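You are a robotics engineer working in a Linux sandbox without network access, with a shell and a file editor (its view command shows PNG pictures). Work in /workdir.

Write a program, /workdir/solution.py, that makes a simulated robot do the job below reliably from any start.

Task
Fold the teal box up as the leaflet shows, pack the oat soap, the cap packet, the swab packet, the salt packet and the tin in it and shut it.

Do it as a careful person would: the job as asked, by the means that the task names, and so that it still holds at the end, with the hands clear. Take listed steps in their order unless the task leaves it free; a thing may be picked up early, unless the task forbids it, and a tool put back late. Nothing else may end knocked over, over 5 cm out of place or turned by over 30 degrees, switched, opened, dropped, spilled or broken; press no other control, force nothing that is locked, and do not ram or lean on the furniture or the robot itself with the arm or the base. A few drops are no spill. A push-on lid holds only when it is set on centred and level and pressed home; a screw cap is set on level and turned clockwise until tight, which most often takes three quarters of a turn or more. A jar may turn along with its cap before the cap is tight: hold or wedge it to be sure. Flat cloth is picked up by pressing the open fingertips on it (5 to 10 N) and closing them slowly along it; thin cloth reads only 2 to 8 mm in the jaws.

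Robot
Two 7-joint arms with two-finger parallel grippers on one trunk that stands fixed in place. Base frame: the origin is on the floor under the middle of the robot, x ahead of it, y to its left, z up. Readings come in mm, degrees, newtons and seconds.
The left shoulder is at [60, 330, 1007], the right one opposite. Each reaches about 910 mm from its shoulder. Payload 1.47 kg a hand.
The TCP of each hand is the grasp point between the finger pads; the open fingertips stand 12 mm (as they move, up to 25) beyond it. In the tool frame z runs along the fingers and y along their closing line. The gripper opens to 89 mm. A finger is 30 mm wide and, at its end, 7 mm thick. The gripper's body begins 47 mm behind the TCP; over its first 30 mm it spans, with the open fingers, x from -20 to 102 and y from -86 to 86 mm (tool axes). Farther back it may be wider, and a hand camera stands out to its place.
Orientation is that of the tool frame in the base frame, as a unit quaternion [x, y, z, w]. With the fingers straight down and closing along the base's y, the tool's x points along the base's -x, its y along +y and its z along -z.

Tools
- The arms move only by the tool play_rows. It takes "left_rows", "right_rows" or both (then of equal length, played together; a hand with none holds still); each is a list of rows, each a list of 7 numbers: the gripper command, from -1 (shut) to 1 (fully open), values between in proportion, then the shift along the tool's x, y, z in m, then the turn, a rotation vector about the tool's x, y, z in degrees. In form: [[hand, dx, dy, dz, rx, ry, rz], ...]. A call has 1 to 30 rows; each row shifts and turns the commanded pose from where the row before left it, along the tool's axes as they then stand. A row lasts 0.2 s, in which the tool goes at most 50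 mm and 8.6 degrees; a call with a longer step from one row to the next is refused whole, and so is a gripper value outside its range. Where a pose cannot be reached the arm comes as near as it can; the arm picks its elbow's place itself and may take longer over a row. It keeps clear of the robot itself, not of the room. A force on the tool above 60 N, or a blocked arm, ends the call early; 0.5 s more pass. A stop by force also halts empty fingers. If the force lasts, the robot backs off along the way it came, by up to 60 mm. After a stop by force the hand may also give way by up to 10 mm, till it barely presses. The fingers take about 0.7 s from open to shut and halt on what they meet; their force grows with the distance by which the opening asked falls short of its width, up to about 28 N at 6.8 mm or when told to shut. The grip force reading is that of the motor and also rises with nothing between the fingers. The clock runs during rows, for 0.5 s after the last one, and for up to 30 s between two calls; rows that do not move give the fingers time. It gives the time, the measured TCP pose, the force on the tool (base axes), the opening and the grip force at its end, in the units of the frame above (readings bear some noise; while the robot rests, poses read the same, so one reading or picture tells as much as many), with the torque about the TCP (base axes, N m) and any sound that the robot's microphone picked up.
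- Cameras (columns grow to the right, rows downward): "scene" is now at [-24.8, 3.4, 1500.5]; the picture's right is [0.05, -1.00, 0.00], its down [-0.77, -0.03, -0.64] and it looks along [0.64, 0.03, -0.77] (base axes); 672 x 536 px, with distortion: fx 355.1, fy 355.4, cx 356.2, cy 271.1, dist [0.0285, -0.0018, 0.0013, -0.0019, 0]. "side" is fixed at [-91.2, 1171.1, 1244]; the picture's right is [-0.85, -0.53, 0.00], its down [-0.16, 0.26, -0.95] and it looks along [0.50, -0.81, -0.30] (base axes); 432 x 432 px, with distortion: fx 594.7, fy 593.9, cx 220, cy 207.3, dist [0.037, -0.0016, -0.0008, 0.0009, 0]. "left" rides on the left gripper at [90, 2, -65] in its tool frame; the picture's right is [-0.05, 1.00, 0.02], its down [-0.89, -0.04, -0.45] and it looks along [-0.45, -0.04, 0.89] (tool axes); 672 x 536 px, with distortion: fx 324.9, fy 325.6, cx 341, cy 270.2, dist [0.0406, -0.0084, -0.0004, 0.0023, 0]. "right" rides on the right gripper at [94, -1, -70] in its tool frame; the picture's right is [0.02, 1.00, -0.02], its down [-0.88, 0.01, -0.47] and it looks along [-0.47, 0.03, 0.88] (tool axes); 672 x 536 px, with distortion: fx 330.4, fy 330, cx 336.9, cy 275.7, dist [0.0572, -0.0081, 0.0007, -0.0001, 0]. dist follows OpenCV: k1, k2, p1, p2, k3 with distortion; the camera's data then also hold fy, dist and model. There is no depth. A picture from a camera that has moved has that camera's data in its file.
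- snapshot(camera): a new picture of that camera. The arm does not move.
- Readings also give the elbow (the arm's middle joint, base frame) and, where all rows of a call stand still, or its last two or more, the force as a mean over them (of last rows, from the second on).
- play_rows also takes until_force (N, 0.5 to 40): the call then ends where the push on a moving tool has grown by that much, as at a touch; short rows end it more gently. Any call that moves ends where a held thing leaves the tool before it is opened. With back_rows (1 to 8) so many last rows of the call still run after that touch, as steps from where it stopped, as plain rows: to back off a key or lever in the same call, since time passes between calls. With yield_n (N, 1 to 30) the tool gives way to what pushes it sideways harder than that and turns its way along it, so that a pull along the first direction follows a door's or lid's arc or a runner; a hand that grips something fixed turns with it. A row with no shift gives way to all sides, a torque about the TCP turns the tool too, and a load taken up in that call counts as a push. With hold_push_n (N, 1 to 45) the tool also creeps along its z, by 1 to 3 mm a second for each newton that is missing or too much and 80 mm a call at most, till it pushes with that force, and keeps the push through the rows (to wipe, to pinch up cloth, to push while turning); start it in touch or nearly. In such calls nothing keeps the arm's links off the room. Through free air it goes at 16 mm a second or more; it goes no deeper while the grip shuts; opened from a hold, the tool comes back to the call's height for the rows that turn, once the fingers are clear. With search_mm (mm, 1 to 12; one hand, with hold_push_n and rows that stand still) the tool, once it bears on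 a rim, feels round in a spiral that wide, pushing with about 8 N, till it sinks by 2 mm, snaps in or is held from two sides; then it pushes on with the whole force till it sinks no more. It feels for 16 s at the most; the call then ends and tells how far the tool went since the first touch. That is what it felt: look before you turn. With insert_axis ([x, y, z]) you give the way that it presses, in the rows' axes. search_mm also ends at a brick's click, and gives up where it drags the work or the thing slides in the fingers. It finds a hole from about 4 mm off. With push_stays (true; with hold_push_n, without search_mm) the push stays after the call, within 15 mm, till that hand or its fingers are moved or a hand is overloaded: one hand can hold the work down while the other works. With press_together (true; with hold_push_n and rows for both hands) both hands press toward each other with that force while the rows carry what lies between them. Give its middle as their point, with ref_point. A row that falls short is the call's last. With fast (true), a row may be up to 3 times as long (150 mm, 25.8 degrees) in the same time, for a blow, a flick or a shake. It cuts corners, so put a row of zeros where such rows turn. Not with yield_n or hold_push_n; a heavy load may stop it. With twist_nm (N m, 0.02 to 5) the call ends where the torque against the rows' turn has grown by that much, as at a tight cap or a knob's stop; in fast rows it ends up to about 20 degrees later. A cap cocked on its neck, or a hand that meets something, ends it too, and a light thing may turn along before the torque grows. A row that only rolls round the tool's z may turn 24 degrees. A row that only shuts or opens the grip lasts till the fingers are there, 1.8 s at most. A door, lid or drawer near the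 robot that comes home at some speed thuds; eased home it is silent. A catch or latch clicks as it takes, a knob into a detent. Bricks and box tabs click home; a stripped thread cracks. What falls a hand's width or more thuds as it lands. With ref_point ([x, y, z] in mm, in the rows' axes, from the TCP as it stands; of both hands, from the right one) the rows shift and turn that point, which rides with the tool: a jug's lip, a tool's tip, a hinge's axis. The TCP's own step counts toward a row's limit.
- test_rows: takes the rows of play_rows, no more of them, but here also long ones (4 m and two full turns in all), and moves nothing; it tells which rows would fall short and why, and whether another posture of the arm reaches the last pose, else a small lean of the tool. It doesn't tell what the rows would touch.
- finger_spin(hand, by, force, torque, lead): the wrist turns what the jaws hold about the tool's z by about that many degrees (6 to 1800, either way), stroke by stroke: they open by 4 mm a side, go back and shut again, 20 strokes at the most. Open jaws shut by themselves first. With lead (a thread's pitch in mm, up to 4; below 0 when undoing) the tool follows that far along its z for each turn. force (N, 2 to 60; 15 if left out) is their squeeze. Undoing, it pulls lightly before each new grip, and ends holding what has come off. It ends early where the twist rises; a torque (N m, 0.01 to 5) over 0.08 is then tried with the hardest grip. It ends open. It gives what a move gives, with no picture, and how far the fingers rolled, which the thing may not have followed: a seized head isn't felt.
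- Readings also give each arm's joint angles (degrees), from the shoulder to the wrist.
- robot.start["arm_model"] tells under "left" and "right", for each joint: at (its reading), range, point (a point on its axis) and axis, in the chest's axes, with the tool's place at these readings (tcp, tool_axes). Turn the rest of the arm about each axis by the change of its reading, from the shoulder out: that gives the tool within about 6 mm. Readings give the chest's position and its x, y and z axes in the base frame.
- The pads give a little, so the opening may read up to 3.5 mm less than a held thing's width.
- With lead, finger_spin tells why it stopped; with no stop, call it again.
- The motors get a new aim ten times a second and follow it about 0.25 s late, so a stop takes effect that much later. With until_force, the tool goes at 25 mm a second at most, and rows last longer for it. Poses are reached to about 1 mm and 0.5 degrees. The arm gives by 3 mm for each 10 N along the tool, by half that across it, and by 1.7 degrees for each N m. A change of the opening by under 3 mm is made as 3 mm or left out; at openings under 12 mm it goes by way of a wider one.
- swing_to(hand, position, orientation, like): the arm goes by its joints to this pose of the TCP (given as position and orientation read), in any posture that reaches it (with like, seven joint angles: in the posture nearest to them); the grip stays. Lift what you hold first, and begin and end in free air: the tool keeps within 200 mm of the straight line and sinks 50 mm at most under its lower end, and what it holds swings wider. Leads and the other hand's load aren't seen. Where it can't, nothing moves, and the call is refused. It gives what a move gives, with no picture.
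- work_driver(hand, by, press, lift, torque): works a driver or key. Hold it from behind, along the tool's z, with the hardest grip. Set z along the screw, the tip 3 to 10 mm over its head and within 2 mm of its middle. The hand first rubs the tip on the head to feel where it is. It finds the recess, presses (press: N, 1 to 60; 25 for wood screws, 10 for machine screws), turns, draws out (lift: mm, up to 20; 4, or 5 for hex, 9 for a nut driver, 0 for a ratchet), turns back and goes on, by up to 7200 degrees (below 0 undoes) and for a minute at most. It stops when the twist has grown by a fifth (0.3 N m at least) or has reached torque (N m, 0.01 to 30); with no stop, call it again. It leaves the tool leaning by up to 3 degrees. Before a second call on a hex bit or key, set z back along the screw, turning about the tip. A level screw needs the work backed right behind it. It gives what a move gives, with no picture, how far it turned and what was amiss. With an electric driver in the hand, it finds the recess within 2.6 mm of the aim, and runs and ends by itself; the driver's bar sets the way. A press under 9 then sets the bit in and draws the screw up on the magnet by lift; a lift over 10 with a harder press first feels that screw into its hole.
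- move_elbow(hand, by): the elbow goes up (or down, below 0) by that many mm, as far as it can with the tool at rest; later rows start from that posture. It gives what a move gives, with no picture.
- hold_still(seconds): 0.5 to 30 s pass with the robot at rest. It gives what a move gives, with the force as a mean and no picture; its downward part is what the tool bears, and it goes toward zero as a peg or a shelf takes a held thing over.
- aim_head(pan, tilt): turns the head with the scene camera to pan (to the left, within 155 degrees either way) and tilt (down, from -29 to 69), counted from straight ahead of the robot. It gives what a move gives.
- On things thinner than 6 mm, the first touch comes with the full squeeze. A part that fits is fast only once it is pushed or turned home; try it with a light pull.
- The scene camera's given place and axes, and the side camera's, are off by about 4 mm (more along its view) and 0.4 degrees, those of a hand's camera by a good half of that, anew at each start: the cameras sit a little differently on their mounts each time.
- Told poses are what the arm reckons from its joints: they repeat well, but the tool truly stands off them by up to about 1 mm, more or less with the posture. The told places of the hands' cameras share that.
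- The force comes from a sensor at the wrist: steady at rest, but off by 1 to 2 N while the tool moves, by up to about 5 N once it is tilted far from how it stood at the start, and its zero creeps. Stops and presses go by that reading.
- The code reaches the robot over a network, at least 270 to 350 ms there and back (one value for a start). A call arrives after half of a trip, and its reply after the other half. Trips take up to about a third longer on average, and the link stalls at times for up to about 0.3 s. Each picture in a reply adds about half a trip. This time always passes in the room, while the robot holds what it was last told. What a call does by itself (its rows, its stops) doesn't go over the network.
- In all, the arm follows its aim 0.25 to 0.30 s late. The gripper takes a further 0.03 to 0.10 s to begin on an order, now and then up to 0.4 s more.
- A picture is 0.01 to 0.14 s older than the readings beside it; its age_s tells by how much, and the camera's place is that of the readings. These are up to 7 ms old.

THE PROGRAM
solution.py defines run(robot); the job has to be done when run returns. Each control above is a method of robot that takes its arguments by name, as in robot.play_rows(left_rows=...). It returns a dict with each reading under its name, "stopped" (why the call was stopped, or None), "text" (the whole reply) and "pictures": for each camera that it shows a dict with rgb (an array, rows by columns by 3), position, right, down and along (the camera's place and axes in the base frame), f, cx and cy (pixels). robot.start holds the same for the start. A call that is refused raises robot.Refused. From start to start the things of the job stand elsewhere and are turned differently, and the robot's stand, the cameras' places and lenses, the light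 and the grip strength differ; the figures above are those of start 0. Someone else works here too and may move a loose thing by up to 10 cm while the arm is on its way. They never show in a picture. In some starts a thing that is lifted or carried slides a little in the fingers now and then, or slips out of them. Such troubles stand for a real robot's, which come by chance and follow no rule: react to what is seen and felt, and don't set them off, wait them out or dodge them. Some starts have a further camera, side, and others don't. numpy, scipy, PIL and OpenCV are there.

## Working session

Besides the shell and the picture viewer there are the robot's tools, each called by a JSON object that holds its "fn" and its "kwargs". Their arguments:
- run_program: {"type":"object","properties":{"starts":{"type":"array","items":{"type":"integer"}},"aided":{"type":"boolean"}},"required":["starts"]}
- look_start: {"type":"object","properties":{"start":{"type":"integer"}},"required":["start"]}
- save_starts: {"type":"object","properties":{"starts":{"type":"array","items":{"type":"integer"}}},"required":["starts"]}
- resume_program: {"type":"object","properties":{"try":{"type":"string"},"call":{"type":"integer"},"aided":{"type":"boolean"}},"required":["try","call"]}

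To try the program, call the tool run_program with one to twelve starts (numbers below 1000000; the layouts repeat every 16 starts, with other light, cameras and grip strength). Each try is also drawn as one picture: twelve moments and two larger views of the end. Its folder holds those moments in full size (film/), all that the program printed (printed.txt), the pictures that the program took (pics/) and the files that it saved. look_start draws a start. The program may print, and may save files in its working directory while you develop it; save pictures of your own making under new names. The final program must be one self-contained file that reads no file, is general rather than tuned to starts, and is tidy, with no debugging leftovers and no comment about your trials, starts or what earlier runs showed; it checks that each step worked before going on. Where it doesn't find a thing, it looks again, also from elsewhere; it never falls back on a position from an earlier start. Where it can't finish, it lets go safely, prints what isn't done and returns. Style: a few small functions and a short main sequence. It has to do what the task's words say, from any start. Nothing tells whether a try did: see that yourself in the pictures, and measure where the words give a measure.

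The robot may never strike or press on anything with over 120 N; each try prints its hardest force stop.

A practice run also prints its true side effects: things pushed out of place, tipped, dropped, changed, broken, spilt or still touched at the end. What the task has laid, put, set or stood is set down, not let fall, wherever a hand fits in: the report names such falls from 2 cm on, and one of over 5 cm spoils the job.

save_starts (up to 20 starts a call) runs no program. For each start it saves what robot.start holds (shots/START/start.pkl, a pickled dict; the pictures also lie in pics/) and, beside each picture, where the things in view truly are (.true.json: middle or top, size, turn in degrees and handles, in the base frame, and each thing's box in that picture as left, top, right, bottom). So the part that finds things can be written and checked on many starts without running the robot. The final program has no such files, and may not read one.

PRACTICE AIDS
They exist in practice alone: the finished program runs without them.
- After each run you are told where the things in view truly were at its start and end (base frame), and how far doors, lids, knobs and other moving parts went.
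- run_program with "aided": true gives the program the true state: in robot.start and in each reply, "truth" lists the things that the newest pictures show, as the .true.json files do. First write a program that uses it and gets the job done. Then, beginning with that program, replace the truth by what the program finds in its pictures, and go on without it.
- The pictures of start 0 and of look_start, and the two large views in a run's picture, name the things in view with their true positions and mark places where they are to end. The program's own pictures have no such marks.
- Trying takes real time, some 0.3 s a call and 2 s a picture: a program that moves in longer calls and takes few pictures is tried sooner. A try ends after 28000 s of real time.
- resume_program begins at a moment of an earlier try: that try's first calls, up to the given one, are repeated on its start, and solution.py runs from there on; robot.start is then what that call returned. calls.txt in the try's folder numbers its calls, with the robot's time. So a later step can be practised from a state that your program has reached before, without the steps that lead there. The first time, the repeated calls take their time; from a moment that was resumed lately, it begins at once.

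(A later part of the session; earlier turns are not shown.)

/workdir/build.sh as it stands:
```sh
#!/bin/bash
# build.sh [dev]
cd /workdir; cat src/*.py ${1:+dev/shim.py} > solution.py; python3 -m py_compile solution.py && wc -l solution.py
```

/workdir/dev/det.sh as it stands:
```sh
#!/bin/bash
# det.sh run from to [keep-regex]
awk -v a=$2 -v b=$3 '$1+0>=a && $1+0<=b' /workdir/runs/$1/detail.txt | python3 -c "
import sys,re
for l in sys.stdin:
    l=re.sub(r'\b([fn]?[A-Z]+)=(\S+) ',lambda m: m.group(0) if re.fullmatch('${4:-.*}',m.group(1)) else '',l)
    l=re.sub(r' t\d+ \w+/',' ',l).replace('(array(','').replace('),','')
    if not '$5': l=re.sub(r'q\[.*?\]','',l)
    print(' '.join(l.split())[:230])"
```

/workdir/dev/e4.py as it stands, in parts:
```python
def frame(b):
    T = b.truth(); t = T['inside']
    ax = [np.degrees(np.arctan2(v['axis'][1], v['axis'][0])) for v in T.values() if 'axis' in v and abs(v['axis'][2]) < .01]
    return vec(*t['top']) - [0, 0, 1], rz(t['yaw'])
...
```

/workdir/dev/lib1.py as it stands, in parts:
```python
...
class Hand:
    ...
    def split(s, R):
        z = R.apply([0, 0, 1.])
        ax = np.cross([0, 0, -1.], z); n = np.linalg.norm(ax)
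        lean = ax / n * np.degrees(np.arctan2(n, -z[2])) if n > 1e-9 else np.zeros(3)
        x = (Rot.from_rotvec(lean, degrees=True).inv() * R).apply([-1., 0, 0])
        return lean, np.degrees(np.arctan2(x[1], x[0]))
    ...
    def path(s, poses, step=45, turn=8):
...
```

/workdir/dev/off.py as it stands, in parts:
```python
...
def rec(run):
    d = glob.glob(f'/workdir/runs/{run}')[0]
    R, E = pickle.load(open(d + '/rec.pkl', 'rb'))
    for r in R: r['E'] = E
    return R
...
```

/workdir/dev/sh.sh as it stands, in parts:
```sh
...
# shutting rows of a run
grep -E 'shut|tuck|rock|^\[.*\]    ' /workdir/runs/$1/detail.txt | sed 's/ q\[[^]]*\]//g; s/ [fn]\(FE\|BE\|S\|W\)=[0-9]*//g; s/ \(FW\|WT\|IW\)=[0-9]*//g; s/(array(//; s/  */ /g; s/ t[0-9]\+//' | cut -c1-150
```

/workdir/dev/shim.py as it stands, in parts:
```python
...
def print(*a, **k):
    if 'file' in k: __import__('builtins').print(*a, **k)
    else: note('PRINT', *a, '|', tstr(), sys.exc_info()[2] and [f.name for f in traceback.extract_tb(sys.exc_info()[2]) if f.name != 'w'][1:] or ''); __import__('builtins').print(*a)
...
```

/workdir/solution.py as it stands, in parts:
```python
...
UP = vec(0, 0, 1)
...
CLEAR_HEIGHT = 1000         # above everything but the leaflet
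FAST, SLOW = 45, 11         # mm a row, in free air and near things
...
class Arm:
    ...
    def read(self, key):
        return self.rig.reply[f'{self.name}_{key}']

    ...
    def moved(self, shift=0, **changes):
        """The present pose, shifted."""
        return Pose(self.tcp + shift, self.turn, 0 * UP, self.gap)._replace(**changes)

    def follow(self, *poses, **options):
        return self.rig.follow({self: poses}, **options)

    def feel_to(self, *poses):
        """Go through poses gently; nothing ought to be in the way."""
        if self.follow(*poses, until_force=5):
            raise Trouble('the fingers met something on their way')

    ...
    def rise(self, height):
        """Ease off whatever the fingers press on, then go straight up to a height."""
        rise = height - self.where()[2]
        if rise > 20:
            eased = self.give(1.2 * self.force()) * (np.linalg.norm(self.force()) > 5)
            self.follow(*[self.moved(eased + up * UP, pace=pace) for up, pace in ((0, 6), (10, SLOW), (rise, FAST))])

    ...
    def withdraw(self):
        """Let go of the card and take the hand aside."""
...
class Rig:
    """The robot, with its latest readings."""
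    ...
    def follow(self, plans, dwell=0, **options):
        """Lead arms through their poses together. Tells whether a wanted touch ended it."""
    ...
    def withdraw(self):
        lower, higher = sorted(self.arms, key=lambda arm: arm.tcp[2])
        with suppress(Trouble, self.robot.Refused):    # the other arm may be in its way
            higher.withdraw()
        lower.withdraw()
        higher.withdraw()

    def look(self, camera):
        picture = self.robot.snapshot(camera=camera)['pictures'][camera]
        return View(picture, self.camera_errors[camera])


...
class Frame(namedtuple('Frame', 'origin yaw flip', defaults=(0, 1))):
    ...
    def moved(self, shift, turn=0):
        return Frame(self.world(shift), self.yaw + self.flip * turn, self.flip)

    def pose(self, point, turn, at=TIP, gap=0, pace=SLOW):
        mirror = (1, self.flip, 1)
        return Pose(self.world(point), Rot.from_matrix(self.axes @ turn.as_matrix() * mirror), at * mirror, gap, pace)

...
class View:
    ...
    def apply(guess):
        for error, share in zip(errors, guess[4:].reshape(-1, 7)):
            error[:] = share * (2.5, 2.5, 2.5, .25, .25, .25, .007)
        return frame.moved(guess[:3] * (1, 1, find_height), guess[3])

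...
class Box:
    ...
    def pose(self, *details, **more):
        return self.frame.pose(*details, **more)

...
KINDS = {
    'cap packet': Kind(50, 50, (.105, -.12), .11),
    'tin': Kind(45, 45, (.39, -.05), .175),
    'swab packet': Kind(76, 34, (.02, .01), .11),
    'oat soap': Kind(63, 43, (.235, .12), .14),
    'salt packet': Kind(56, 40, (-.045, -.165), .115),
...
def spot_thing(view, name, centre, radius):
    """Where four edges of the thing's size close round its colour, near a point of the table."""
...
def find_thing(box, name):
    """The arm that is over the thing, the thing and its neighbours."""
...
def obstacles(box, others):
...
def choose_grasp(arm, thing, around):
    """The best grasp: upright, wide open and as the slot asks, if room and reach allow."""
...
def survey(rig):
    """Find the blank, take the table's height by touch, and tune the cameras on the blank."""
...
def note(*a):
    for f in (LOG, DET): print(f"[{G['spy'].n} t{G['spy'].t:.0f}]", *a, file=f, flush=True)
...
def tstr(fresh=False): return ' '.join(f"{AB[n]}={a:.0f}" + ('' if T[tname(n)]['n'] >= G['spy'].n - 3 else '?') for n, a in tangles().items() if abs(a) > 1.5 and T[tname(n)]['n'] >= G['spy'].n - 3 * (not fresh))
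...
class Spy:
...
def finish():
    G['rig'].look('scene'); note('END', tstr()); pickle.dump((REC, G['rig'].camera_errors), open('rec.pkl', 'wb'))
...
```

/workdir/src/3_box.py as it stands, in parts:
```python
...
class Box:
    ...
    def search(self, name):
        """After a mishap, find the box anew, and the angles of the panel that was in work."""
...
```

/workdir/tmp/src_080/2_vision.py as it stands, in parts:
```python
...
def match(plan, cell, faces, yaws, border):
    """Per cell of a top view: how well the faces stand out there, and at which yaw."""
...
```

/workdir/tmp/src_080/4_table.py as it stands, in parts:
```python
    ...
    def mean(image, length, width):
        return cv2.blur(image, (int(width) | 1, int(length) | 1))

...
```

```bash
cd /workdir && cat > dev/grip_exp.py <<'E'

def run(robot):
    G['spy'] = robot = Spy(robot)
    try:
        rig = Rig(robot); box = survey(rig)
        for name in KINDS:
          try:
            for _ in range(2):
                arm, thing, others = find_thing(box, name)
                g = choose_grasp(arm, thing, obstacles(box, others)); pose = g.pose
                shaft = -pose.turn.apply(UP)
                arm.follow(*[pose._replace(point=pose.point + shaft * rise / shaft[2], pace=FAST) for rise in (280, 150, 60)])
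                again = spot_thing(arm.rig.look(arm.name), thing.name, thing.frame.origin, 70)
                if np.linalg.norm((thing.frame.origin - T[name]['centre'])[:2]) < 8: break
                rig.withdraw()
            arm.feel_to(pose)
            true = min(T[name]['size'][:2], key=lambda s: abs(s - g.width))
            out = []
            for s in (-2, 0, 1, 2, 3, 4, 5, 6, 7, 9, 14):
                arm.follow(arm.moved(gap=min(89, true + 9)), dwell=.6)
                arm.follow(arm.moved(gap=true - s), dwell=.8)
                out.append(f"{s}:{arm.read('finger_gap') - true:+.1f}/{arm.read('grasp_force'):.0f}" + ('CRACK' if 'crack' in rig.reply['text'] else ''))
            note('GRIP', name, true, round(g.width, 1), ' '.join(out))
            arm.follow(arm.moved(gap=min(89, true + 9)), dwell=.6)
            arm.follow(arm.moved(60 * UP)); arm.rise(CLEAR_HEIGHT)
          except Trouble as e:
            note('GRIP', name, e); rig.withdraw()
    except Exception: note(traceback.format_exc()[-700:], tstr())
    finish()
E
./build.sh dev; cat dev/grip_exp.py >> solution.py
```

```text
1444 solution.py
```

{"fn": "run_program", "kwargs": {"starts": [308,310,220,304], "aided": true}}

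```text
start 308: the program ran to its end; ended at 332 s after 156 calls; force stops 0; side effects: guest cap broken; guest salt broken; guest balm was dropped, not set down; tin was let fall 26 cm into its place; picture: runs/082_start308/film.png
truly, at the start (base frame, mm): teal box middle [592.0, -180.0, 738.0], turned 9.0 degrees; oat soap middle [724.0, 234.0, 747.0], turned -143.0 degrees; teal box inside top [591.0, -179.0, 739.0], turned 9.0 degrees; cap packet middle [424.0, -362.0, 746.0], turned 85.0 degrees; swab packet middle [567.0, 217.0, 746.0], turned 88.0 degrees; salt packet middle [560.0, -439.0, 747.0], turned 28.0 degrees; tin middle [611.0, -552.0, 747.0], turned -173.0 degrees; teal box left lid wing middle [456.0, 30.0, 738.0], turned to 0.0 degrees (shut 90.0, open 0.0); teal box lid flap middle [541.0, 147.0, 738.0], turned to 0.0 degrees (shut 90.0, open 0.0); teal box lid middle [557.0, 42.0, 738.0], turned to 0.0 degrees (shut 90.0, open 0.0); teal box left front ear middle [500.0, -310.0, 738.0], turned to -0.0 degrees (shut 90.0, open 0.0); teal box left back ear middle [465.0, -85.0, 738.0], turned to 0.0 degrees (shut 90.0, open 0.0); teal box back wall middle [574.0, -67.0, 738.0], turned to -0.0 degrees (shut 90.0, open 0.0); teal box left side middle [482.0, -197.0, 738.0], turned to -0.0 degrees (shut 90.0, open 0.0); teal box right lid wing middle [657.0, 61.0, 738.0], turned to 0.0 degrees (shut 90.0, open 0.0); teal box front wall middle [609.0, -293.0, 738.0], turned to -0.0 degrees (shut 90.0, open 0.0)
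truly, at the end (base frame, mm): teal box middle [592.0, -180.0, 738.0], turned 9.0 degrees; oat soap middle [723.0, 233.0, 747.0], turned -144.0 degrees; teal box inside top [592.0, -179.0, 739.0], turned 9.0 degrees; cap packet middle [424.0, -362.0, 746.0], turned 85.0 degrees; swab packet middle [607.0, 253.0, 746.0], turned 88.0 degrees; salt packet middle [561.0, -440.0, 747.0], turned 27.0 degrees; tin middle [495.0, -359.0, 748.0], turned -176.0 degrees; teal box inner wall middle [618.0, -351.0, 738.0], turned to -0.0 degrees (shut 90.0, open 0.0); teal box wall top middle [614.0, -322.0, 738.0], turned to -0.0 degrees (shut 90.0, open 0.0); teal box left front ear middle [500.0, -310.0, 738.0], turned to -0.0 degrees (shut 90.0, open 0.0); teal box front wall middle [609.0, -293.0, 738.0], turned to -0.0 degrees (shut 90.0, open 0.0); teal box right front ear middle [718.0, -276.0, 738.0], turned to 0.0 degrees (shut 90.0, open 0.0); teal box left side middle [483.0, -197.0, 738.0], turned to -0.0 degrees (shut 90.0, open 0.0); teal box right side middle [701.0, -163.0, 738.0], turned to 0.0 degrees (shut 90.0, open 0.0)
truly, parts that move: teal box left lid wing turns from 90 (shut) to 0 (open) degrees: 0 at the start, 0 to 0 on the way, 0 at the end; teal box lid flap turns from 90 (shut) to 0 (open) degrees: 0 at the start, 0 to 0 on the way, 0 at the end; teal box lid turns from 90 (shut) to 0 (open) degrees: 0 at the start, 0 to 0 on the way, -0 at the end; teal box left front ear turns from 90 (shut) to 0 (open) degrees: -0 at the start, -0 to -0 on the way, -0 at the end; teal box left back ear turns from 90 (shut) to 0 (open) degrees: 0 at the start, 0 to 0 on the way, 0 at the end; teal box back wall turns from 90 (shut) to 0 (open) degrees: -0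 at the start, -0 to -0 on the way, -0 at the end; teal box left side turns from 90 (shut) to 0 (open) degrees: -0 at the start, -0 to -0 on the way, -0 at the end; teal box right lid wing turns from 90 (shut) to 0 (open) degrees: 0 at the start, 0 to 0 on the way, 0 at the end

start 310: the program ran to its end; ended at 359 s after 179 calls; force stops 0; side effects: guest cap broken; guest buds broken; picture: runs/082_start310/film.png
truly, at the start (base frame, mm): teal box middle [436.0, 95.0, 739.0], turned 148.0 degrees; oat soap middle [443.0, 344.0, 748.0], turned 109.0 degrees; teal box inside top [435.0, 94.0, 740.0], turned 148.0 degrees; cap packet middle [556.0, 359.0, 747.0], turned -136.0 degrees; swab packet middle [576.0, -490.0, 747.0], turned 170.0 degrees; salt packet middle [702.0, -255.0, 748.0], turned 19.0 degrees; tin middle [408.0, -312.0, 748.0], turned 176.0 degrees; teal box right front ear middle [402.0, 250.0, 739.0], turned to -0.0 degrees (shut 90.0, open 0.0); teal box front wall middle [496.0, 192.0, 739.0], turned to -0.0 degrees (shut 90.0, open 0.0); teal box wall top middle [511.0, 217.0, 739.0], turned to -0.0 degrees (shut 90.0, open 0.0); teal box inner wall middle [527.0, 242.0, 739.0], turned to -0.0 degrees (shut 90.0, open 0.0); teal box left lid wing middle [402.0, -153.0, 739.0], turned to 0.0 degrees (shut 90.0, open 0.0); teal box right side middle [342.0, 153.0, 739.0], turned to -0.0 degrees (shut 90.0, open 0.0); teal box left back ear middle [470.0, -59.0, 739.0], turned to 0.0 degrees (shut 90.0, open 0.0); teal box left front ear middle [590.0, 134.0, 739.0], turned to -0.0 degrees (shut 90.0, open 0.0); teal box left side middle [530.0, 37.0, 739.0], turned to -0.0 degrees (shut 90.0, open 0.0)
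truly, at the end (base frame, mm): teal box middle [436.0, 95.0, 739.0], turned 148.0 degrees; oat soap middle [444.0, 342.0, 748.0], turned 108.0 degrees; teal box inside top [435.0, 94.0, 740.0], turned 148.0 degrees; cap packet middle [558.0, 357.0, 747.0], turned -135.0 degrees; swab packet middle [508.0, -555.0, 747.0], turned 168.0 degrees; salt packet middle [704.0, -255.0, 748.0], turned 18.0 degrees; tin middle [408.0, -313.0, 748.0], turned 177.0 degrees
truly, parts that move: teal box right front ear turns from 90 (shut) to 0 (open) degrees: -0 at the start, -0 to -0 on the way, 0 at the end; teal box front wall turns from 90 (shut) to 0 (open) degrees: -0 at the start, -0 to -0 on the way, 0 at the end; teal box wall top turns from 90 (shut) to 0 (open) degrees: -0 at the start, -0 to -0 on the way, -0 at the end; teal box inner wall turns from 90 (shut) to 0 (open) degrees: -0 at the start, -0 to -0 on the way, -0 at the end; teal box left lid wing turns from 90 (shut) to 0 (open) degrees: 0 at the start, 0 to 0 on the way, 0 at the end; teal box right side turns from 90 (shut) to 0 (open) degrees: -0 at the start, -0 to -0 on the way, 0 at the end; teal box left back ear turns from 90 (shut) to 0 (open) degrees: 0 at the start, 0 to 0 on the way, 0 at the end; teal box left front ear turns from 90 (shut) to 0 (open) degrees: -0 at the start, -0 to -0 on the way, 0 at the end

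start 220: the program ran to its end; ended at 363 s after 174 calls; force stops 0; side effects: guest cap broken; guest buds broken; guest salt is still touched; picture: runs/082_start220/film.png
truly, at the start (base frame, mm): teal box middle [436.0, -2.0, 747.0], turned 2.0 degrees; oat soap middle [665.0, -271.0, 756.0], turned 60.0 degrees; teal box inside top [436.0, -1.0, 748.0], turned 2.0 degrees; cap packet middle [547.0, 392.0, 755.0], turned 48.0 degrees; swab packet middle [532.0, -316.0, 755.0], turned 29.0 degrees; salt packet middle [751.0, -38.0, 755.0], turned 144.0 degrees; tin middle [474.0, 375.0, 755.0], turned 161.0 degrees; teal box right lid wing middle [531.0, 229.0, 747.0], turned to 0.0 degrees (shut 90.0, open 0.0); teal box right back ear middle [543.0, 114.0, 747.0], turned to 0.0 degrees (shut 90.0, open 0.0); teal box front wall middle [439.0, -116.0, 747.0], turned to -0.0 degrees (shut 90.0, open 0.0); teal box wall top middle [440.0, -146.0, 747.0], turned to -0.0 degrees (shut 90.0, open 0.0); teal box inner wall middle [440.0, -175.0, 747.0], turned to -0.0 degrees (shut 90.0, open 0.0); teal box lid middle [430.0, 222.0, 747.0], turned to 0.0 degrees (shut 90.0, open 0.0); leaflet middle [843.0, 263.0, 878.0], turned -92.0 degrees; teal box right front ear middle [549.0, -113.0, 747.0], turned to -0.0 degrees (shut 90.0, open 0.0); teal box left front ear middle [329.0, -119.0, 747.0], turned to -0.0 degrees (shut 90.0, open 0.0)
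truly, at the end (base frame, mm): teal box middle [436.0, -2.0, 747.0], turned 2.0 degrees; oat soap middle [727.0, -266.0, 756.0], turned 58.0 degrees; teal box inside top [436.0, -1.0, 748.0], turned 2.0 degrees; cap packet middle [547.0, 392.0, 755.0], turned 48.0 degrees; swab packet middle [532.0, -317.0, 755.0], turned 27.0 degrees; salt packet middle [331.0, -560.0, 1055.0], turned -90.0 degrees; tin middle [474.0, 376.0, 755.0], turned 160.0 degrees; teal box lid flap middle [427.0, 329.0, 747.0], turned to 0.0 degrees (shut 90.0, open 0.0)
truly, parts that move: teal box right lid wing turns from 90 (shut) to 0 (open) degrees: 0 at the start, 0 to 0 on the way, 0 at the end; teal box right back ear turns from 90 (shut) to 0 (open) degrees: 0 at the start, 0 to 0 on the way, 0 at the end; teal box front wall turns from 90 (shut) to 0 (open) degrees: -0 at the start, -0 to -0 on the way, -0 at the end; teal box wall top turns from 90 (shut) to 0 (open) degrees: -0 at the start, -0 to -0 on the way, 0 at the end; teal box inner wall turns from 90 (shut) to 0 (open) degrees: -0 at the start, -0 to -0 on the way, 0 at the end; teal box lid turns from 90 (shut) to 0 (open) degrees: 0 at the start, 0 to 0 on the way, -0 at the end; teal box right front ear turns from 90 (shut) to 0 (open) degrees: -0 at the start, -0 to -0 on the way, -0 at the end; teal box left front ear turns from 90 (shut) to 0 (open) degrees: -0 at the start, -0 to -0 on the way, -0 at the end

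start 304: the program ran to its end; ended at 417 s after 197 calls; force stops 0; side effects: none; picture: runs/082_start304/film.png
truly, at the start (base frame, mm): teal box middle [584.0, 24.0, 744.0], turned 27.0 degrees; oat soap middle [700.0, 462.0, 752.0], turned 68.0 degrees; teal box inside top [583.0, 25.0, 745.0], turned 27.0 degrees; cap packet middle [617.0, -381.0, 752.0], turned -132.0 degrees; swab packet middle [457.0, 432.0, 752.0], turned 65.0 degrees; salt packet middle [766.0, -243.0, 753.0], turned 56.0 degrees; tin middle [596.0, -233.0, 752.0], turned 86.0 degrees; teal box left front ear middle [538.0, -127.0, 744.0], turned to -0.0 degrees (shut 90.0, open 0.0); teal box inner wall middle [662.0, -129.0, 744.0], turned to -0.0 degrees (shut 90.0, open 0.0); teal box wall top middle [649.0, -103.0, 744.0], turned to -0.0 degrees (shut 90.0, open 0.0); teal box front wall middle [636.0, -77.0, 744.0], turned to -0.0 degrees (shut 90.0, open 0.0); teal box left lid wing middle [389.0, 181.0, 744.0], turned to 0.0 degrees (shut 90.0, open 0.0); teal box lid middle [481.0, 224.0, 744.0], turned to 0.0 degrees (shut 90.0, open 0.0); teal box left back ear middle [434.0, 75.0, 744.0], turned to 0.0 degrees (shut 90.0, open 0.0); teal box back wall middle [531.0, 126.0, 744.0], turned to -0.0 degrees (shut 90.0, open 0.0); teal box left side middle [485.0, -26.0, 744.0], turned to -0.0 degrees (shut 90.0, open 0.0)
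truly, at the end (base frame, mm): teal box middle [584.0, 25.0, 744.0], turned 27.0 degrees; oat soap middle [700.0, 459.0, 752.0], turned 69.0 degrees; teal box inside top [583.0, 26.0, 745.0], turned 27.0 degrees; cap packet middle [617.0, -381.0, 752.0], turned -132.0 degrees; swab packet middle [455.0, 432.0, 752.0], turned 66.0 degrees; salt packet middle [766.0, -241.0, 753.0], turned 57.0 degrees; tin middle [596.0, -233.0, 752.0], turned 86.0 degrees; teal box inner wall middle [663.0, -128.0, 744.0], turned to -0.0 degrees (shut 90.0, open 0.0); teal box wall top middle [650.0, -103.0, 744.0], turned to -0.0 degrees (shut 90.0, open 0.0); teal box front wall middle [636.0, -77.0, 744.0], turned to 0.0 degrees (shut 90.0, open 0.0); teal box right front ear middle [734.0, -26.0, 744.0], turned to 0.0 degrees (shut 90.0, open 0.0); teal box left front ear middle [538.0, -127.0, 744.0], turned to 0.0 degrees (shut 90.0, open 0.0); leaflet middle [904.0, 56.0, 875.0], turned -91.0 degrees; teal box lid flap middle [432.0, 319.0, 744.0], turned to 0.0 degrees (shut 90.0, open 0.0); teal box right side middle [682.0, 76.0, 744.0], turned to 0.0 degrees (shut 90.0, open 0.0); teal box left side middle [486.0, -26.0, 744.0], turned to 0.0 degrees (shut 90.0, open 0.0)
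truly, parts that move: teal box left front ear turns from 90 (shut) to 0 (open) degrees: -0 at the start, -0 to -0 on the way, 0 at the end; teal box inner wall turns from 90 (shut) to 0 (open) degrees: -0 at the start, -0 to -0 on the way, -0 at the end; teal box wall top turns from 90 (shut) to 0 (open) degrees: -0 at the start, -0 to -0 on the way, -0 at the end; teal box front wall turns from 90 (shut) to 0 (open) degrees: -0 at the start, -0 to -0 on the way, 0 at the end; teal box left lid wing turns from 90 (shut) to 0 (open) degrees: 0 at the start, 0 to 0 on the way, 0 at the end; teal box lid turns from 90 (shut) to 0 (open) degrees: 0 at the start, 0 to 0 on the way, 0 at the end; teal box left back ear turns from 90 (shut) to 0 (open) degrees: 0 at the start, 0 to 0 on the way, 0 at the end; teal box back wall turns from 90 (shut) to 0 (open) degrees: -0 at the start, -0 to -0 on the way, -0 at the end
```

```bash
cd /workdir && grep -E "GRIP|Trace" runs/082_start*/log.txt | sed 's/runs.082_start//; s/.log.txt:\[[^]]*\] GRIP//'
```

```text
220 cap packet 50.0 46.7 -2:+1.9/0 0:-0.1/0 1:-0.4/1 2:-0.4/4 3:-0.7/5 4:-0.7/7 5:-1.3/9 6:-1.3/12 7:-1.9/13 9:-3.3/14 14:-6.8/14CRACK
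220 tin 43.0 40.5 -2:+2.5/0 0:+0.5/0 1:-0.1/1 2:-0.1/24 3:-0.1/18 4:-0.1/19 5:-0.1/18 6:-0.7/19 7:-0.7/19 9:-0.7/20 14:-0.7/25
220 swab packet 34.0 34.1 -2:+2.0/0 0:-0.1/0 1:-0.1/1 2:-0.4/4 3:-0.4/5 4:-0.4/7 5:-0.9/9 6:-0.9/12 7:-1.2/14 9:-2.4/16 14:-5.3/20CRACK
220 oat soap 62.0 63.1 -2:+2.4/0 0:+0.3/0 1:-0.5/0 2:-1.7/0 3:-2.3/0 4:-3.7/0 5:-4.3/0 6:-5.7/0 7:-6.3/0 9:-8.4/0 14:-13.6/0
220 salt packet stopped in row 5 (right hand): the held thing left the tool; the commanded pose is now the measured one
304 cap packet 50.0 50.1 -2:+2.1/0 0:+0.0/0 1:+0.0/1 2:+0.0/3 3:+0.0/6 4:+0.0/8 5:-0.3/12 6:-0.3/12 7:-0.3/16 9:-0.3/20 14:-0.3/21
304 tin 42.0 40.5 -2:+1.5/0 0:-0.4/0 1:-0.7/1 2:-0.7/2 3:-0.7/3 4:-0.7/4 5:-0.7/6 6:-0.7/20 7:-0.7/20 9:-0.7/20 14:-0.7/21
304 swab packet 32.0 31.8 -2:+2.0/0 0:+0.1/0 1:-0.4/2 2:-0.4/4 3:-0.4/6 4:-0.4/7 5:-0.4/12 6:-0.4/12 7:-0.4/17 9:-0.4/20 14:-0.4/21
304 oat soap 59.0 58.8 -2:+1.8/0 0:+0.1/0 1:+0.1/2 2:+0.1/4 3:+0.1/6 4:-0.1/10 5:-0.1/12 6:-0.1/12 7:-0.1/16 9:-0.1/21 14:-0.1/21
304 salt packet 56.0 56.1 -2:+2.1/1 0:-0.1/0 1:-0.4/1 2:-0.4/4 3:-0.4/6 4:-0.4/8 5:-0.4/10 6:-0.9/13 7:-0.9/17 9:-0.9/20 14:-0.9/21
308 cap packet 50.0 50.1 -2:+1.9/0 0:+0.4/1 1:-0.1/2 2:-0.5/3 3:-0.7/5 4:-2.0/4 5:-2.5/5 6:-3.6/5CRACK 7:-4.5/6 9:-6.4/6 14:-10.8/8
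308 tin stopped in row 5 (right hand): the held thing left the tool; the commanded pose is now the measured one
308 swab packet the fingers met something on their way
308 oat soap 60.0 61.0 -2:+2.0/0 0:+0.1/0 1:+0.1/2 2:-0.4/4 3:-0.4/5 4:-0.8/7 5:-1.3/10 6:-1.7/13 7:-1.7/14 9:-1.9/17 14:-2.4/28
308 salt packet 53.0 52.3 -2:+1.8/0 0:+0.2/1 1:-0.2/2 2:-0.6/4 3:-0.6/5 4:-1.1/7 5:-1.7/9 6:-2.6/9 7:-3.5/9 9:-5.5/11CRACK 14:-9.0/13
310 cap packet stopped in row 5 (left hand): the held thing left the tool; the commanded pose is now the measured one
310 tin 44.0 42.0 -2:+2.0/0 0:-0.1/0 1:-0.3/1 2:-0.3/27 3:-0.3/17 4:-0.3/17 5:-0.3/19 6:-0.3/17 7:-0.3/26 9:-0.3/28 14:-0.3/28
310 swab packet 35.0 35.2 -2:+1.9/0 0:-0.2/0 1:-0.2/2 2:-0.7/3 3:-0.9/7 4:-1.7/9 5:-2.5/10 6:-3.3/9 7:-4.3/11CRACK 9:-6.1/11 14:-10.6/14
310 oat soap 63.0 61.0 -2:+2.5/0 0:+0.7/0 1:-0.1/1 2:-0.6/4 3:-1.1/5 4:-1.9/9 5:-1.9/12 6:-2.2/14 7:-2.2/15 9:-3.7/17 14:-4.5/22
310 salt packet stopped in row 5 (right hand): the held thing left the tool; the commanded pose is now the measured one
```

```bash
cd /workdir; for s in 220 308 310; do grep -B3 "!!.*left the tool" runs/082_start$s/detail.txt | sed 's/ q\[.*//' | cut -c1-90 | uniq; done; cat > tmp/t.py <<'E'
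exec(open('/workdir/dev/off.py').read())
import os
for d in sorted(glob.glob('/workdir/runs/07[68]_start*')+glob.glob('/workdir/runs/08[01]_start*')):
    if not os.path.exists(d+'/rec.pkl'): continue
    R=rec(os.path.basename(d))
    f=[r['reply'][r['cam']+'_grasp_force'] for r in R if 'pick_up' in r['who']]
    print(d[-3:],f'{np.mean(f):.1f}/{max(f):.1f}',end='; ')
E
python3 tmp/t.py
```

```text
165 t345  R [315.1 -43.8 3.6] F[-0.1 0.2 0.3] g68
166 t347  R [315.1 -43.6 3.6] F[ 0.1 -0. 0.5] g58
167 t349  R [315.1 -43.6 3.6] F[0. 0.2 0.4] g68
[168 t352]   !! [] stopped in row 5 (right hand): the held thing left the tool; the comman
69 t154  R [ -40.8 -369.8 1.8] F[ 0. 0.3 -0.1] g58
70 t156  R [ -40.8 -369.8 1.7] F[-0.1 0.3 -0.3] g48
71 t158  R [ -40.8 -369.8 1.7] F[ 0. 0.3 -0.3] g58
[72 t160]   !! [] stopped in row 5 (right hand): the held thing left the tool; the command
37 t83  L [ -30.9 -286.2 1.8] F[-0.1 -0.4 0. ] g59
38 t85  L [ -30.9 -286.2 1.9] F[-0.2 -0.3 0.3] g50
39 t87  L [ -30.6 -286.2 1. ] F[-0.2 -0.3 -0.1] g60
[40 t89]   !! [] heard: crack stopped in row 5 (left hand): the held thing left the tool; 
--
170 t343  R [412.9 157.5 -0.4] F[-0.1 -0.1 0.6] g68
171 t345  R [412.8 157.6 -0.4] F[-0.1 -0.1 0.6] g59
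172 t347  R [412.9 157.5 -0.4] F[-0.1 -0.1 0.6] g68
[173 t349]   !! [] stopped in row 5 (right hand): the held thing left the tool; the comman
208 0.1/0.2; 210 0.1/0.1; 211 0.0/0.1; 212 0.1/0.2; 213 0.1/0.1; 214 0.0/0.1; 216 0.1/0.6; 217 0.0/0.2; 219 0.1/0.2; 220 0.1/0.2; 222 0.1/0.1; 212 0.1/0.1; 217 0.0/0.1; 220 0.0/0.2; 226 0.0/0.1; 230 0.1/0.1; 233 0.1/0.2; 212 0.1/0.2; 230 0.1/0.2; 241 0.1/0.2; 243 0.1/0.2; 245 0.1/0.1; 247 0.1/0.2; 250 0.1/0.2; 253 0.1/0.2; 305 0.1/0.2; 313 0.1/0.1; 315 0.1/0.2; 316 0.0/0.1; 318 0.0/0.2; 333 0.0/0.1; 
```

```bash
cd /workdir && dev/det.sh 081_start313 312 334 'FW|WT|IW' | cut -c1-120; dev/det.sh 081_start313 382 388 'FW|WT|IW'| cut -c1-120; dev/det.sh 081_start313 420 434 'FW|WT|IW'| cut -c1-120; echo; dev/det.sh 081_start318 282 293 'nS|fS' q | cut -c1-130;  dev/det.sh 081_start318 377 383 'FW|WT|IW'| cut -c1-120; echo; dev/det.sh 081_start333 672 680 'FW'| cut -c1-120
```

```text
312 rise R [ -0.6 -174.4 171.3] F[-0.7 1.5 0.7] g0 FW=41 IW=31 [1.7, 4.1, 0.2] -0.0, 0)
314 visit R [ -0.7 -173.3 74.9] F[-0.7 1.3 0.8] g0 FW=41 WT=2 IW=31 [1.7, 4.1, 0.2] -0.0, 0)
315 feel_to R [ -0.4 -172.8 54.2] F[-0.6 1.4 1.3] g0 FW=41 WT=2 IW=31 [1.7, 3.1, 0.2] -0.0, 0)
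316 crease R [ 0.4 -89.6 62.5] F[-1.8 -0.9 4.7] g0 FW=90 WT=12 IW=55 [1.7, 3.1, 0.2] -0.0, 0)
317 bear R [ 0.2 -88.7 60.8] F[ 0.9 -1.7 6. ] g0 FW=90 WT=14 IW=61 [1.7, 3.1, 0.2] -0.0, 0)
318 bear R [ 0.1 -87.8 58.8] F[ 0.8 -3.6 7.1] g0 FW=91 WT=22 IW=64 [1.7, 3.1, 0.2] -0.0, 0)
319 bear R [ 0.1 -85.3 57. ] F[ 2.4 -5.2 12.6] g0 FW=91 WT=51 IW=43 [1.7, 3.1, 0.2] -0.0, 0)
320 bear R [ 0. -84. 55.4] F[ 1.5 -8.8 19.3] g0 FW=91 WT=73 IW=26 [1.7, 3.1, 0.2] -0.0, 0)
321 bear R [ 0. -83.3 54.4] F[ -1.2 -10. 31.4] g0 FW=91 WT=85 IW=12 [1.7, 4.1, 0.2] -0.0, 0)
322 bear R [ 0.1 -83. 54.2] F[ -1.1 -11. 35.4] g0 FW=91 WT=88 IW=10 [1.7, 4.1, 0.2] -0.0, 0)
323 rise R [ -3.3 -86.3 107.8] F[-0.7 0.3 0.2] g0 FW=52 WT=51 IW=28 [1.7, 4.1, 0.2] -0.0, 0)
325 rise R [ -3.8 -87.3 170.3] F[-0.7 0.1 0.5] g0 WT=51 IW=28 [1.7, 4.1, 0.2] -0.0, 0)
327 visit R [ -0.1 -99.3 118.2] F[-0.8 2.1 2.1] g80 FW=52 WT=51 IW=28 [1.7, 3.1, 0.2] -0.0, 0)
328 feel_to R [ -0.7 -98.5 44.8] F[-0.9 2.6 1.8] g80 FW=52 WT=51 IW=28 [1.7, 3.1, 0.2] -0.0, 0)
329 roll_over R [ -0.4 -72.2 26.1] F[-0.6 2.4 3. ] g38 FW=85 WT=69 IW=58 [1.8, 2.1, 0.2] -0.0, 0)
330 withdraw R [ 0.1 -71.3 26.8] F[-0.7 1.2 1.1] g26 FW=88 WT=76 IW=70 [2.5, 7.2, 1.2] -0.0, 1)
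331 withdraw R [ 0.2 -71.3 26.8] F[-0.9 1.1 1.4] g26 FW=88 WT=76 IW=70 [2.5, 7.2, 1.2] -0.0, 1)
332 rise R [ 0.2 -70.5 238.4] F[-0.5 2.5 1.7] g27 [ -0.9, -42.1, 3.2] -0.0, 2)
333 withdraw L [ 2.6 46.9 9.2] F[-0.1 0.5 0.2] g0 [ -2. , -41.1, 0.2] -0.0, 0)
334 withdraw L [ 2.6 46.7 9.4] F[-0.1 0.4 0.9] g16 [ -8. , -41.4, 2.2] -0.0, 1)
382 visit R [ -0.4 -99.3 117.9] F[-0.8 3.4 1. ] g80 FW=49 WT=45 IW=47 [-0.2, 4.8, 0.2] -0.5, 0)
383 feel_to R [ -0.7 -99.1 44.3] F[-0.9 2.7 1.8] g80 FW=49 WT=45 IW=47 [-0.2, 4.8, 0.2] -0.5, 0)
384 roll_over R [ -0.2 -76.3 19.5] F[-0.3 1.4 1.7] g29 FW=88 WT=54 IW=95 [0.8, 2.8, 0.2] 0.5, 0)
385 withdraw R [ -0.8 -74.8 19.5] F[-1. 1.3 1.7] g29 FW=88 WT=54 IW=94 [0.8, 2.8, 0.2] 0.5, 0)
386 withdraw R [ -0.7 -74.8 19.5] F[-1.3 1.8 1.6] g29 FW=88 WT=54 IW=94 [0.8, 2.8, 0.2] 0.5, 0)
387 rise R [ -0.3 -75. 249.3] F[-0.5 1.3 0.8] g29 FW=52 IW=61 [1.8, 0.8, 0.2] -0.5, 0)
388 settle R [ -91.8 -441. 299.5] F[-1. 0.1 0.1] g29 FW=52 IW=61 [0.8, 0.8, 0.2] -0.5, 0)
421 visit R [ -0.4 -98.2 118.5] F[-1.1 2.8 1.5] g80 FW=52 WT=37 IW=61 [-0.9, 2.8, 0.2] 0.1, 0)
422 feel_to R [ -1. -97.7 45.1] F[-0.8 2.9 1.5] g80 FW=52 WT=37 IW=61 [0.1, 2.8, 0.2] 0.1, 0)
423 roll_over R [ -0.8 -75.1 20.7] F[-1.6 2.2 1.7] g26 FW=88 WT=59 IW=91 [0.1, 2.8, 0.2] 0.1, 0)
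424 roll_over R [ 0.3 -79.9 10.7] F[-0. 1.3 -0.2] g16 FW=89 WT=67 IW=103 [0.1, 2.8, 0.2] 0.1, 0)
425 roll_over R [ 0.1 -83.2 10.2] F[-0.4 3. 1.4] g6 FW=90 WT=68 IW=112 [0.1, 2.8, 0.2] 0.1, 0)
426 bear R [ 0.1 -83.2 10. ] F[-1.3 -0.9 15.6] g6 FW=90 WT=69 IW=111 [0.1, 2.8, 0.2] 0.1, 0)
427 bear R [ 0.3 -83.3 9.8] F[-2.1 0.8 26.8] g6 FW=90 WT=70 IW=110 [0.1, 2.8, 0.2] 0.1, 0)
428 bear R [ 0.1 -83.4 9.6] F[-0.1 -0.9 35.5] g6 FW=90 WT=71 IW=109 [0.1, 2.8, 0.2] 0.1, 0)
429 bear R [ 0.1 -83.3 9.4] F[-2.5 -1.4 40.6] g6 FW=90 WT=73 IW=107 [0.1, 2.8, 0.2] 0.1, 0)
430 roll_over R [ -0.5 -83.6 9.2] F[3.2 3. 3.1] g6 FW=90 WT=73 IW=107 [0.1, 2.8, 0.2] 0.1, 0)
431 roll_over R [ -1.4 -83.4 9.9] F[-0.4 0.7 1.2] g24 FW=89 WT=67 IW=102 [-0.9, 2.8, 0.2] 0.1, 0)
432 rise R [ -4.2 -86.2 106.4] F[0.2 0.6 0.6] g24 FW=52 WT=37 IW=62 [-0.9, 2.8, 0.2] 0.1, 0)
434 rise R [ -4.7 -86.6 169.3] F[-0.8 0.5 0.4] g24 WT=37 IW=62 [-0.9, 2.8, 0.2] 0.1, 0)

282 visit L [134.5 40.7 78.3] F[-0.1 -0.4 -0.6] g0 q[16, 38, 27, 93, -5, 45, 123] fS=76 nS=77 [ 0.2, -2.1, -0.4] -0.2, 0)
283 feel_to L [135.4 40.7 29. ] F[ 0.1 -0.5 -0.5] g0 q[17, 42, 25, 94, -6, 39, 123] fS=76 nS=77 [ 0.2, -2.1, -0.4] -0.2, 0)
284 square_up L [97.2 41.4 29.7] F[10. -3.6 -4.1] g0 q[15, 37, 27, 104, -6, 34, 126] fS=92 nS=77 [ 0.2, -2.1, -0.4] -0.2, 0)
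285 square_up L [100.6 41.2 28.9] F[ 0.2 -0.3 -0.6] g0 q[16, 38, 27, 103, -6, 35, 125] fS=88 nS=77 [ 0.2, -2.1, -0.4] -0.2, 0)
286 rise L [100.6 40.7 109.1] F[-0.1 -0. -1.3] g0 q[14, 30, 29, 100, -2, 45, 124] fS=88 nS=77 [ 0.2, -2.1, -0.4] -0.2, 0)
288 rise L [101.6 39.7 170.4] F[-0.1 -0.4 -0.5] g0 q[14, 26, 30, 96, 0, 54, 124] fS=88 nS=77 [ 0.2, -2.1, -0.4] -0.2, 0)
290 visit L [-134.3 40.8 79. ] F[ 0.5 -0.2 -0.5] g0 q[19, 1, 40, 143, 19, 26, 127] fS=88 nS=77 [ 0.2, -2.1, -0.4] -0.2, 0)
291 feel_to L [-134.7 41.2 28. ] F[ 0. -0.2 -0.4] g0 q[18, 12, 40, 144, 7, 15, 134] fS=88 nS=77 [ 0.2, -2.1, -0.4] -0.2, 0)
292 square_up L [-94.8 40.8 27.6] F[ 0.4 -0.7 -0.5] g0 q[18, 16, 36, 139, 4, 18, 132] fS=88 nS=91 [ 1.2, -2. , -0.4] -0.2, 0)
293 withdraw L [-96.5 40.9 27.3] F[ 0.2 -0.5 -0.5] g0 q[18, 15, 36, 139, 4, 17, 132] fS=88 nS=90 [ 1.2, -2. , -0.4] -0.2, 0)
378 visit R [ 0.6 -99.3 117.6] F[ 0.6 0.4 -0.1] g80 FW=52 WT=52 IW=24 [-0.4, -0.1, -0.4] -0.6, 0)
379 feel_to R [ 0.4 -98.3 42.5] F[0.6 0.3 0. ] g80 FW=52 WT=52 IW=24 [-0.4, -0.1, -0.4] -0.6, 0)
380 roll_over R [ 0.3 -80.8 22.2] F[ -5. -12.2 14.1] g30 FW=90 WT=91 IW=60 [-0.4, -0.1, -0.4] -0.6, 0)
381 roll_over R [ 1.6 -82.4 18.5] F[-0.5 -1.7 0. ] g14 FW=89 WT=87 IW=81 [-0.4, -0.1, -0.4] 0.4, 0)
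382 withdraw R [ 2. -82.5 18.5] F[-0.6 1.7 0.8] g14 FW=89 WT=87 IW=81 [ 0.6, -0. , -0.4] 0.4, 0)
383 withdraw R [ 1.4 -83.3 18.3] F[ 0.3 0.4 -0.5] g16 FW=89 WT=86 IW=78 [-0.2, -2.1, -0.4] 0.4, 0)

672 visit R [ 0.4 -136.6 79.4] F[ 2.6 -1.2 -0.5] g0 FW=90 [-0.7, -1.1, -0.2] -0.3, 0)
673 feel_to R [ -0.5 -135.9 71.6] F[ 2.4 -1.6 -0.7] g0 FW=90 [-0.7, -1.1, -0.2] -0.3, 0)
674 feel_to R [ -0.4 -91.1 59.6] F[ 2.2 -1. -0.9] g0 FW=90 [-0.7, -1.1, -0.2] -0.3, 0)
675 bear R [ -0.2 -93. 55.7] F[ 2.2 -1.2 -0.5] g0 FW=90 [-0.7, -1.1, -0.2] -0.3, 0)
676 bear R [ -1.3 -94.3 52.2] F[ 2.4 -1.2 -0.4] g0 FW=90 [-0.7, -1.1, -0.2] -0.3, 0)
677 bear R [ -0.8 -95.7 50.1] F[ 1.3 -1.3 4. ] g0 FW=90 [-0.7, -1.1, -0.2] -0.3, 0)
678 bear R [ 0. -97.3 49.1] F[ 1.1 -2. 7.1] g0 FW=90 [-0.7, -1.1, -0.2] -0.3, 0)
679 bear R [ 0.2 -97.8 48.8] F[ 0.8 -1.5 7.9] g0 FW=90 [-0.7, -1.1, -0.2] -0.3, 0)
680 bear R [ 0.7 -99.3 47.9] F[ 1.4 -1.1 6.1] g0 FW=90 [-0.7, -1.1, -0.2] -0.3, 0)
```

```bash
cd /workdir && for a in "310 28 43" "310 163 175" "220 158 170" "308 62 74"; do set -- $a; awk -v a=$2 -v b=$3 '$1+0>=a && $1+0<=b' runs/082_start$1/detail.txt | sed 's/ q\[.*//; s/ \[.*\] g/ g/; s/ t[0-9]* / /' | tr '\n' ';'; echo; done; grep -h "!!" runs/082_start310/log.txt | head -2
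```

```text
28 find_thing/look_down_at L g89;30  L g72;32 feel_to L g72;33  L g59;34  L g52;35  L g59;36  L g50;37  L g59;38  L g50;39  L g60;40  L g48;41 withdraw/withdraw L g48;42 withdraw/withdraw L g48;43 withdraw/rise L g48;
163 find_thing/look_down_at R g89;165  R g78;167 feel_to R g78;168  R g68;169  R g61;170  R g68;171  R g59;172  R g68;173  R g58;174 withdraw/withdraw R g58;175 withdraw/withdraw R g58;
158 find_thing/look_down_at R g88;160  R g76;162 feel_to R g76;163  R g68;164  R g60;165  R g68;166  R g58;167  R g68;168  R g58;169 withdraw/withdraw R g58;170 withdraw/withdraw R g58;
62  R g66;64 feel_to R g66;65  R g58;66  R g50;67  R g58;68  R g48;69  R g58;70  R g48;71  R g58;72  R g48;73 withdraw/withdraw R g48;74 withdraw/withdraw R g48;
[40 t89]   !! [] heard: crack stopped in row 5 (left hand): the held thing left the tool; the commanded pose is now the measured one
[117 t235]   !! [] heard: crack
```

```bash
cd /workdir && cat > tmp/c.py <<'E'
arm = rig.left
for gap in (59, 52, 59, 50, 59, 49, 59, 48, 59, 50, 59, 49, 59, 48, 59, 47, 59, 46):
    with suppress(Trouble): arm.follow(arm.moved(gap=gap), dwell=.6 if gap > 55 else .8)
    note('GRIP', gap, arm.read('finger_gap'), arm.read('grasp_force'), 'crack' in rig.reply['text'], rig.reply['stopped'])
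E
python3 dev/res.py 082_start310 32 tmp/c.py
```

```text
1444 solution.py
```

{"fn": "resume_program", "kwargs": {"try": "082_start310", "call": 32, "aided": true}}

```text
start 310: the program ran to its end; ended at 110 s after 20 calls; force stops 0; side effects: guest cap broken; the hand isn't clear of guest cap; picture: runs/083_start310/film.png
truly, at the start (base frame, mm): teal box middle [436.0, 95.0, 739.0], turned 148.0 degrees; oat soap middle [443.0, 344.0, 748.0], turned 109.0 degrees; teal box inside top [435.0, 94.0, 740.0], turned 148.0 degrees; cap packet middle [556.0, 359.0, 747.0], turned -136.0 degrees; swab packet middle [576.0, -490.0, 747.0], turned 170.0 degrees; salt packet middle [702.0, -255.0, 748.0], turned 19.0 degrees; tin middle [408.0, -312.0, 748.0], turned 176.0 degrees; teal box right front ear middle [402.0, 250.0, 739.0], turned to -0.0 degrees (shut 90.0, open 0.0); teal box front wall middle [496.0, 192.0, 739.0], turned to -0.0 degrees (shut 90.0, open 0.0); teal box wall top middle [511.0, 217.0, 739.0], turned to -0.0 degrees (shut 90.0, open 0.0); teal box inner wall middle [527.0, 242.0, 739.0], turned to -0.0 degrees (shut 90.0, open 0.0); teal box left lid wing middle [402.0, -153.0, 739.0], turned to 0.0 degrees (shut 90.0, open 0.0); teal box right side middle [342.0, 153.0, 739.0], turned to -0.0 degrees (shut 90.0, open 0.0); teal box left back ear middle [470.0, -59.0, 739.0], turned to 0.0 degrees (shut 90.0, open 0.0); teal box left front ear middle [590.0, 134.0, 739.0], turned to -0.0 degrees (shut 90.0, open 0.0); teal box left side middle [530.0, 37.0, 739.0], turned to -0.0 degrees (shut 90.0, open 0.0)
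truly, at the end (base frame, mm): teal box middle [436.0, 95.0, 739.0], turned 148.0 degrees; oat soap middle [443.0, 344.0, 748.0], turned 109.0 degrees; teal box inside top [435.0, 94.0, 740.0], turned 148.0 degrees; cap packet middle [559.0, 357.0, 747.0], turned -135.0 degrees; swab packet middle [576.0, -490.0, 747.0], turned 170.0 degrees; salt packet middle [702.0, -255.0, 748.0], turned 19.0 degrees; tin middle [408.0, -312.0, 748.0], turned 176.0 degrees; teal box inner wall middle [526.0, 242.0, 739.0], turned to -0.0 degrees (shut 90.0, open 0.0); teal box wall top middle [511.0, 217.0, 739.0], turned to -0.0 degrees (shut 90.0, open 0.0); teal box front wall middle [496.0, 192.0, 739.0], turned to 0.0 degrees (shut 90.0, open 0.0); teal box right front ear middle [402.0, 250.0, 739.0], turned to 0.0 degrees (shut 90.0, open 0.0); teal box left front ear middle [590.0, 134.0, 739.0], turned to 0.0 degrees (shut 90.0, open 0.0); teal box right side middle [342.0, 153.0, 739.0], turned to 0.0 degrees (shut 90.0, open 0.0); teal box left side middle [530.0, 37.0, 739.0], turned to 0.0 degrees (shut 90.0, open 0.0); leaflet middle [760.0, 83.0, 870.0], turned -106.0 degrees; teal box back wall middle [376.0, -2.0, 739.0], turned to -0.0 degrees (shut 90.0, open 0.0)
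truly, parts that move: teal box right front ear turns from 90 (shut) to 0 (open) degrees: -0 at the start, -0 to -0 on the way, 0 at the end; teal box front wall turns from 90 (shut) to 0 (open) degrees: -0 at the start, -0 to -0 on the way, 0 at the end; teal box wall top turns from 90 (shut) to 0 (open) degrees: -0 at the start, -0 to -0 on the way, -0 at the end; teal box inner wall turns from 90 (shut) to 0 (open) degrees: -0 at the start, -0 to -0 on the way, -0 at the end; teal box left lid wing turns from 90 (shut) to 0 (open) degrees: 0 at the start, 0 to 0 on the way, 0 at the end; teal box right side turns from 90 (shut) to 0 (open) degrees: -0 at the start, -0 to -0 on the way, 0 at the end; teal box left back ear turns from 90 (shut) to 0 (open) degrees: 0 at the start, 0 to 0 on the way, 0 at the end; teal box left front ear turns from 90 (shut) to 0 (open) degrees: -0 at the start, -0 to -0 on the way, 0 at the end
```

```bash
cd /workdir && grep -h -E "GRIP|Trace" runs/083*/log.txt | cut -c1-110
```

```text
[34 t77] GRIP 59 58.8 0.1 False None
[35 t79] GRIP 52 52.0 0.1 False None
[36 t81] GRIP 59 58.8 0.1 False None
[37 t83] GRIP 50 49.9 0.3 False None
[38 t84] GRIP 59 58.8 0.1 False None
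[39 t86] GRIP 49 49.7 1.7 False None
[40 t88] GRIP 59 59.5 0.0 False None
[41 t90] GRIP 48 48.4 0.1 True stopped in row 5 (left hand): the held thing left the tool; the commanded pose 
[42 t92] GRIP 59 59.3 0.1 False None
[43 t94] GRIP 50 50.4 0.0 False None
[44 t96] GRIP 59 59.3 0.1 False None
[45 t98] GRIP 49 49.7 0.0 False None
[46 t100] GRIP 59 59.3 0.1 False None
[47 t102] GRIP 48 48.4 0.0 False None
[48 t104] GRIP 59 59.3 0.0 False None
[49 t106] GRIP 47 47.6 0.1 False None
[50 t108] GRIP 59 59.3 0.0 False None
[51 t110] GRIP 46 46.3 0.2 False None
```

```bash
cd /workdir && cat > tmp/t.py <<'E'
import glob,re
for d in sorted(glob.glob('/workdir/runs/078_start*')+glob.glob('/workdir/runs/08[01]_start*')):
    out=[];name='';cur=[]
    for l in open(d+'/detail.txt').read().split('\n'):
        if m:=re.search(r'===== \w+ (.*)',l): name=m[1]
        if 'pick_up/feel_to' in l: cur=[name[:3]]; out.append(cur)
        elif re.match(r'\d+ t\d+ move_thing/(pick_up|carry)',l) and cur: cur.append(re.search(r' g(\d+)',l)[1])
        elif '!!' in l and cur and 'left the' in l and cur[-1]!='SLIP': cur.append('SLIP')
        elif re.match(r'\d+ t',l): cur=[]
    o=[' '.join(c) for c in out if len(set(c[1:]))>1]
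    if o: print(d[-3:],' | '.join(o))
E
python3 tmp/t.py
cat > tmp/c.py <<'E'
arm = rig.left
for gap in (54, 51, 48, 48, 48, 48, 48, 48, 48, 59, 53, 50, 47, 47, 47, 47, 47):
    with suppress(Trouble): arm.follow(arm.moved(gap=gap))
    note('GRIP', gap, arm.read('finger_gap'), arm.read('grasp_force'), 'crack' in rig.reply['text'], rig.reply['stopped'], rig.reply['t'])
E
python3 dev/res.py 082_start310 32 tmp/c.py
```

```text
233 oat 62 61 61 | cap 50 50 SLIP 46 | sal 57 57 SLIP 52
241 cap 46 43 39 36
243 swa 36 36 SLIP 33
245 tin 40 36 33 29
250 oat 65 65 64
253 cap 49 49 SLIP 42
305 tin 38 35 31 28
308 cap 48 45 44 44
310 oat 61 63 61
315 cap 50 50 SLIP 47 | sal 60 60 SLIP 54
316 tin 42 42 SLIP 36
318 cap 46 43 39 36 | swa 32 SLIP 29 | sal 58 58 SLIP 52
319 cap 49 49 SLIP 46
333 sal 56 55 55
1444 solution.py
```

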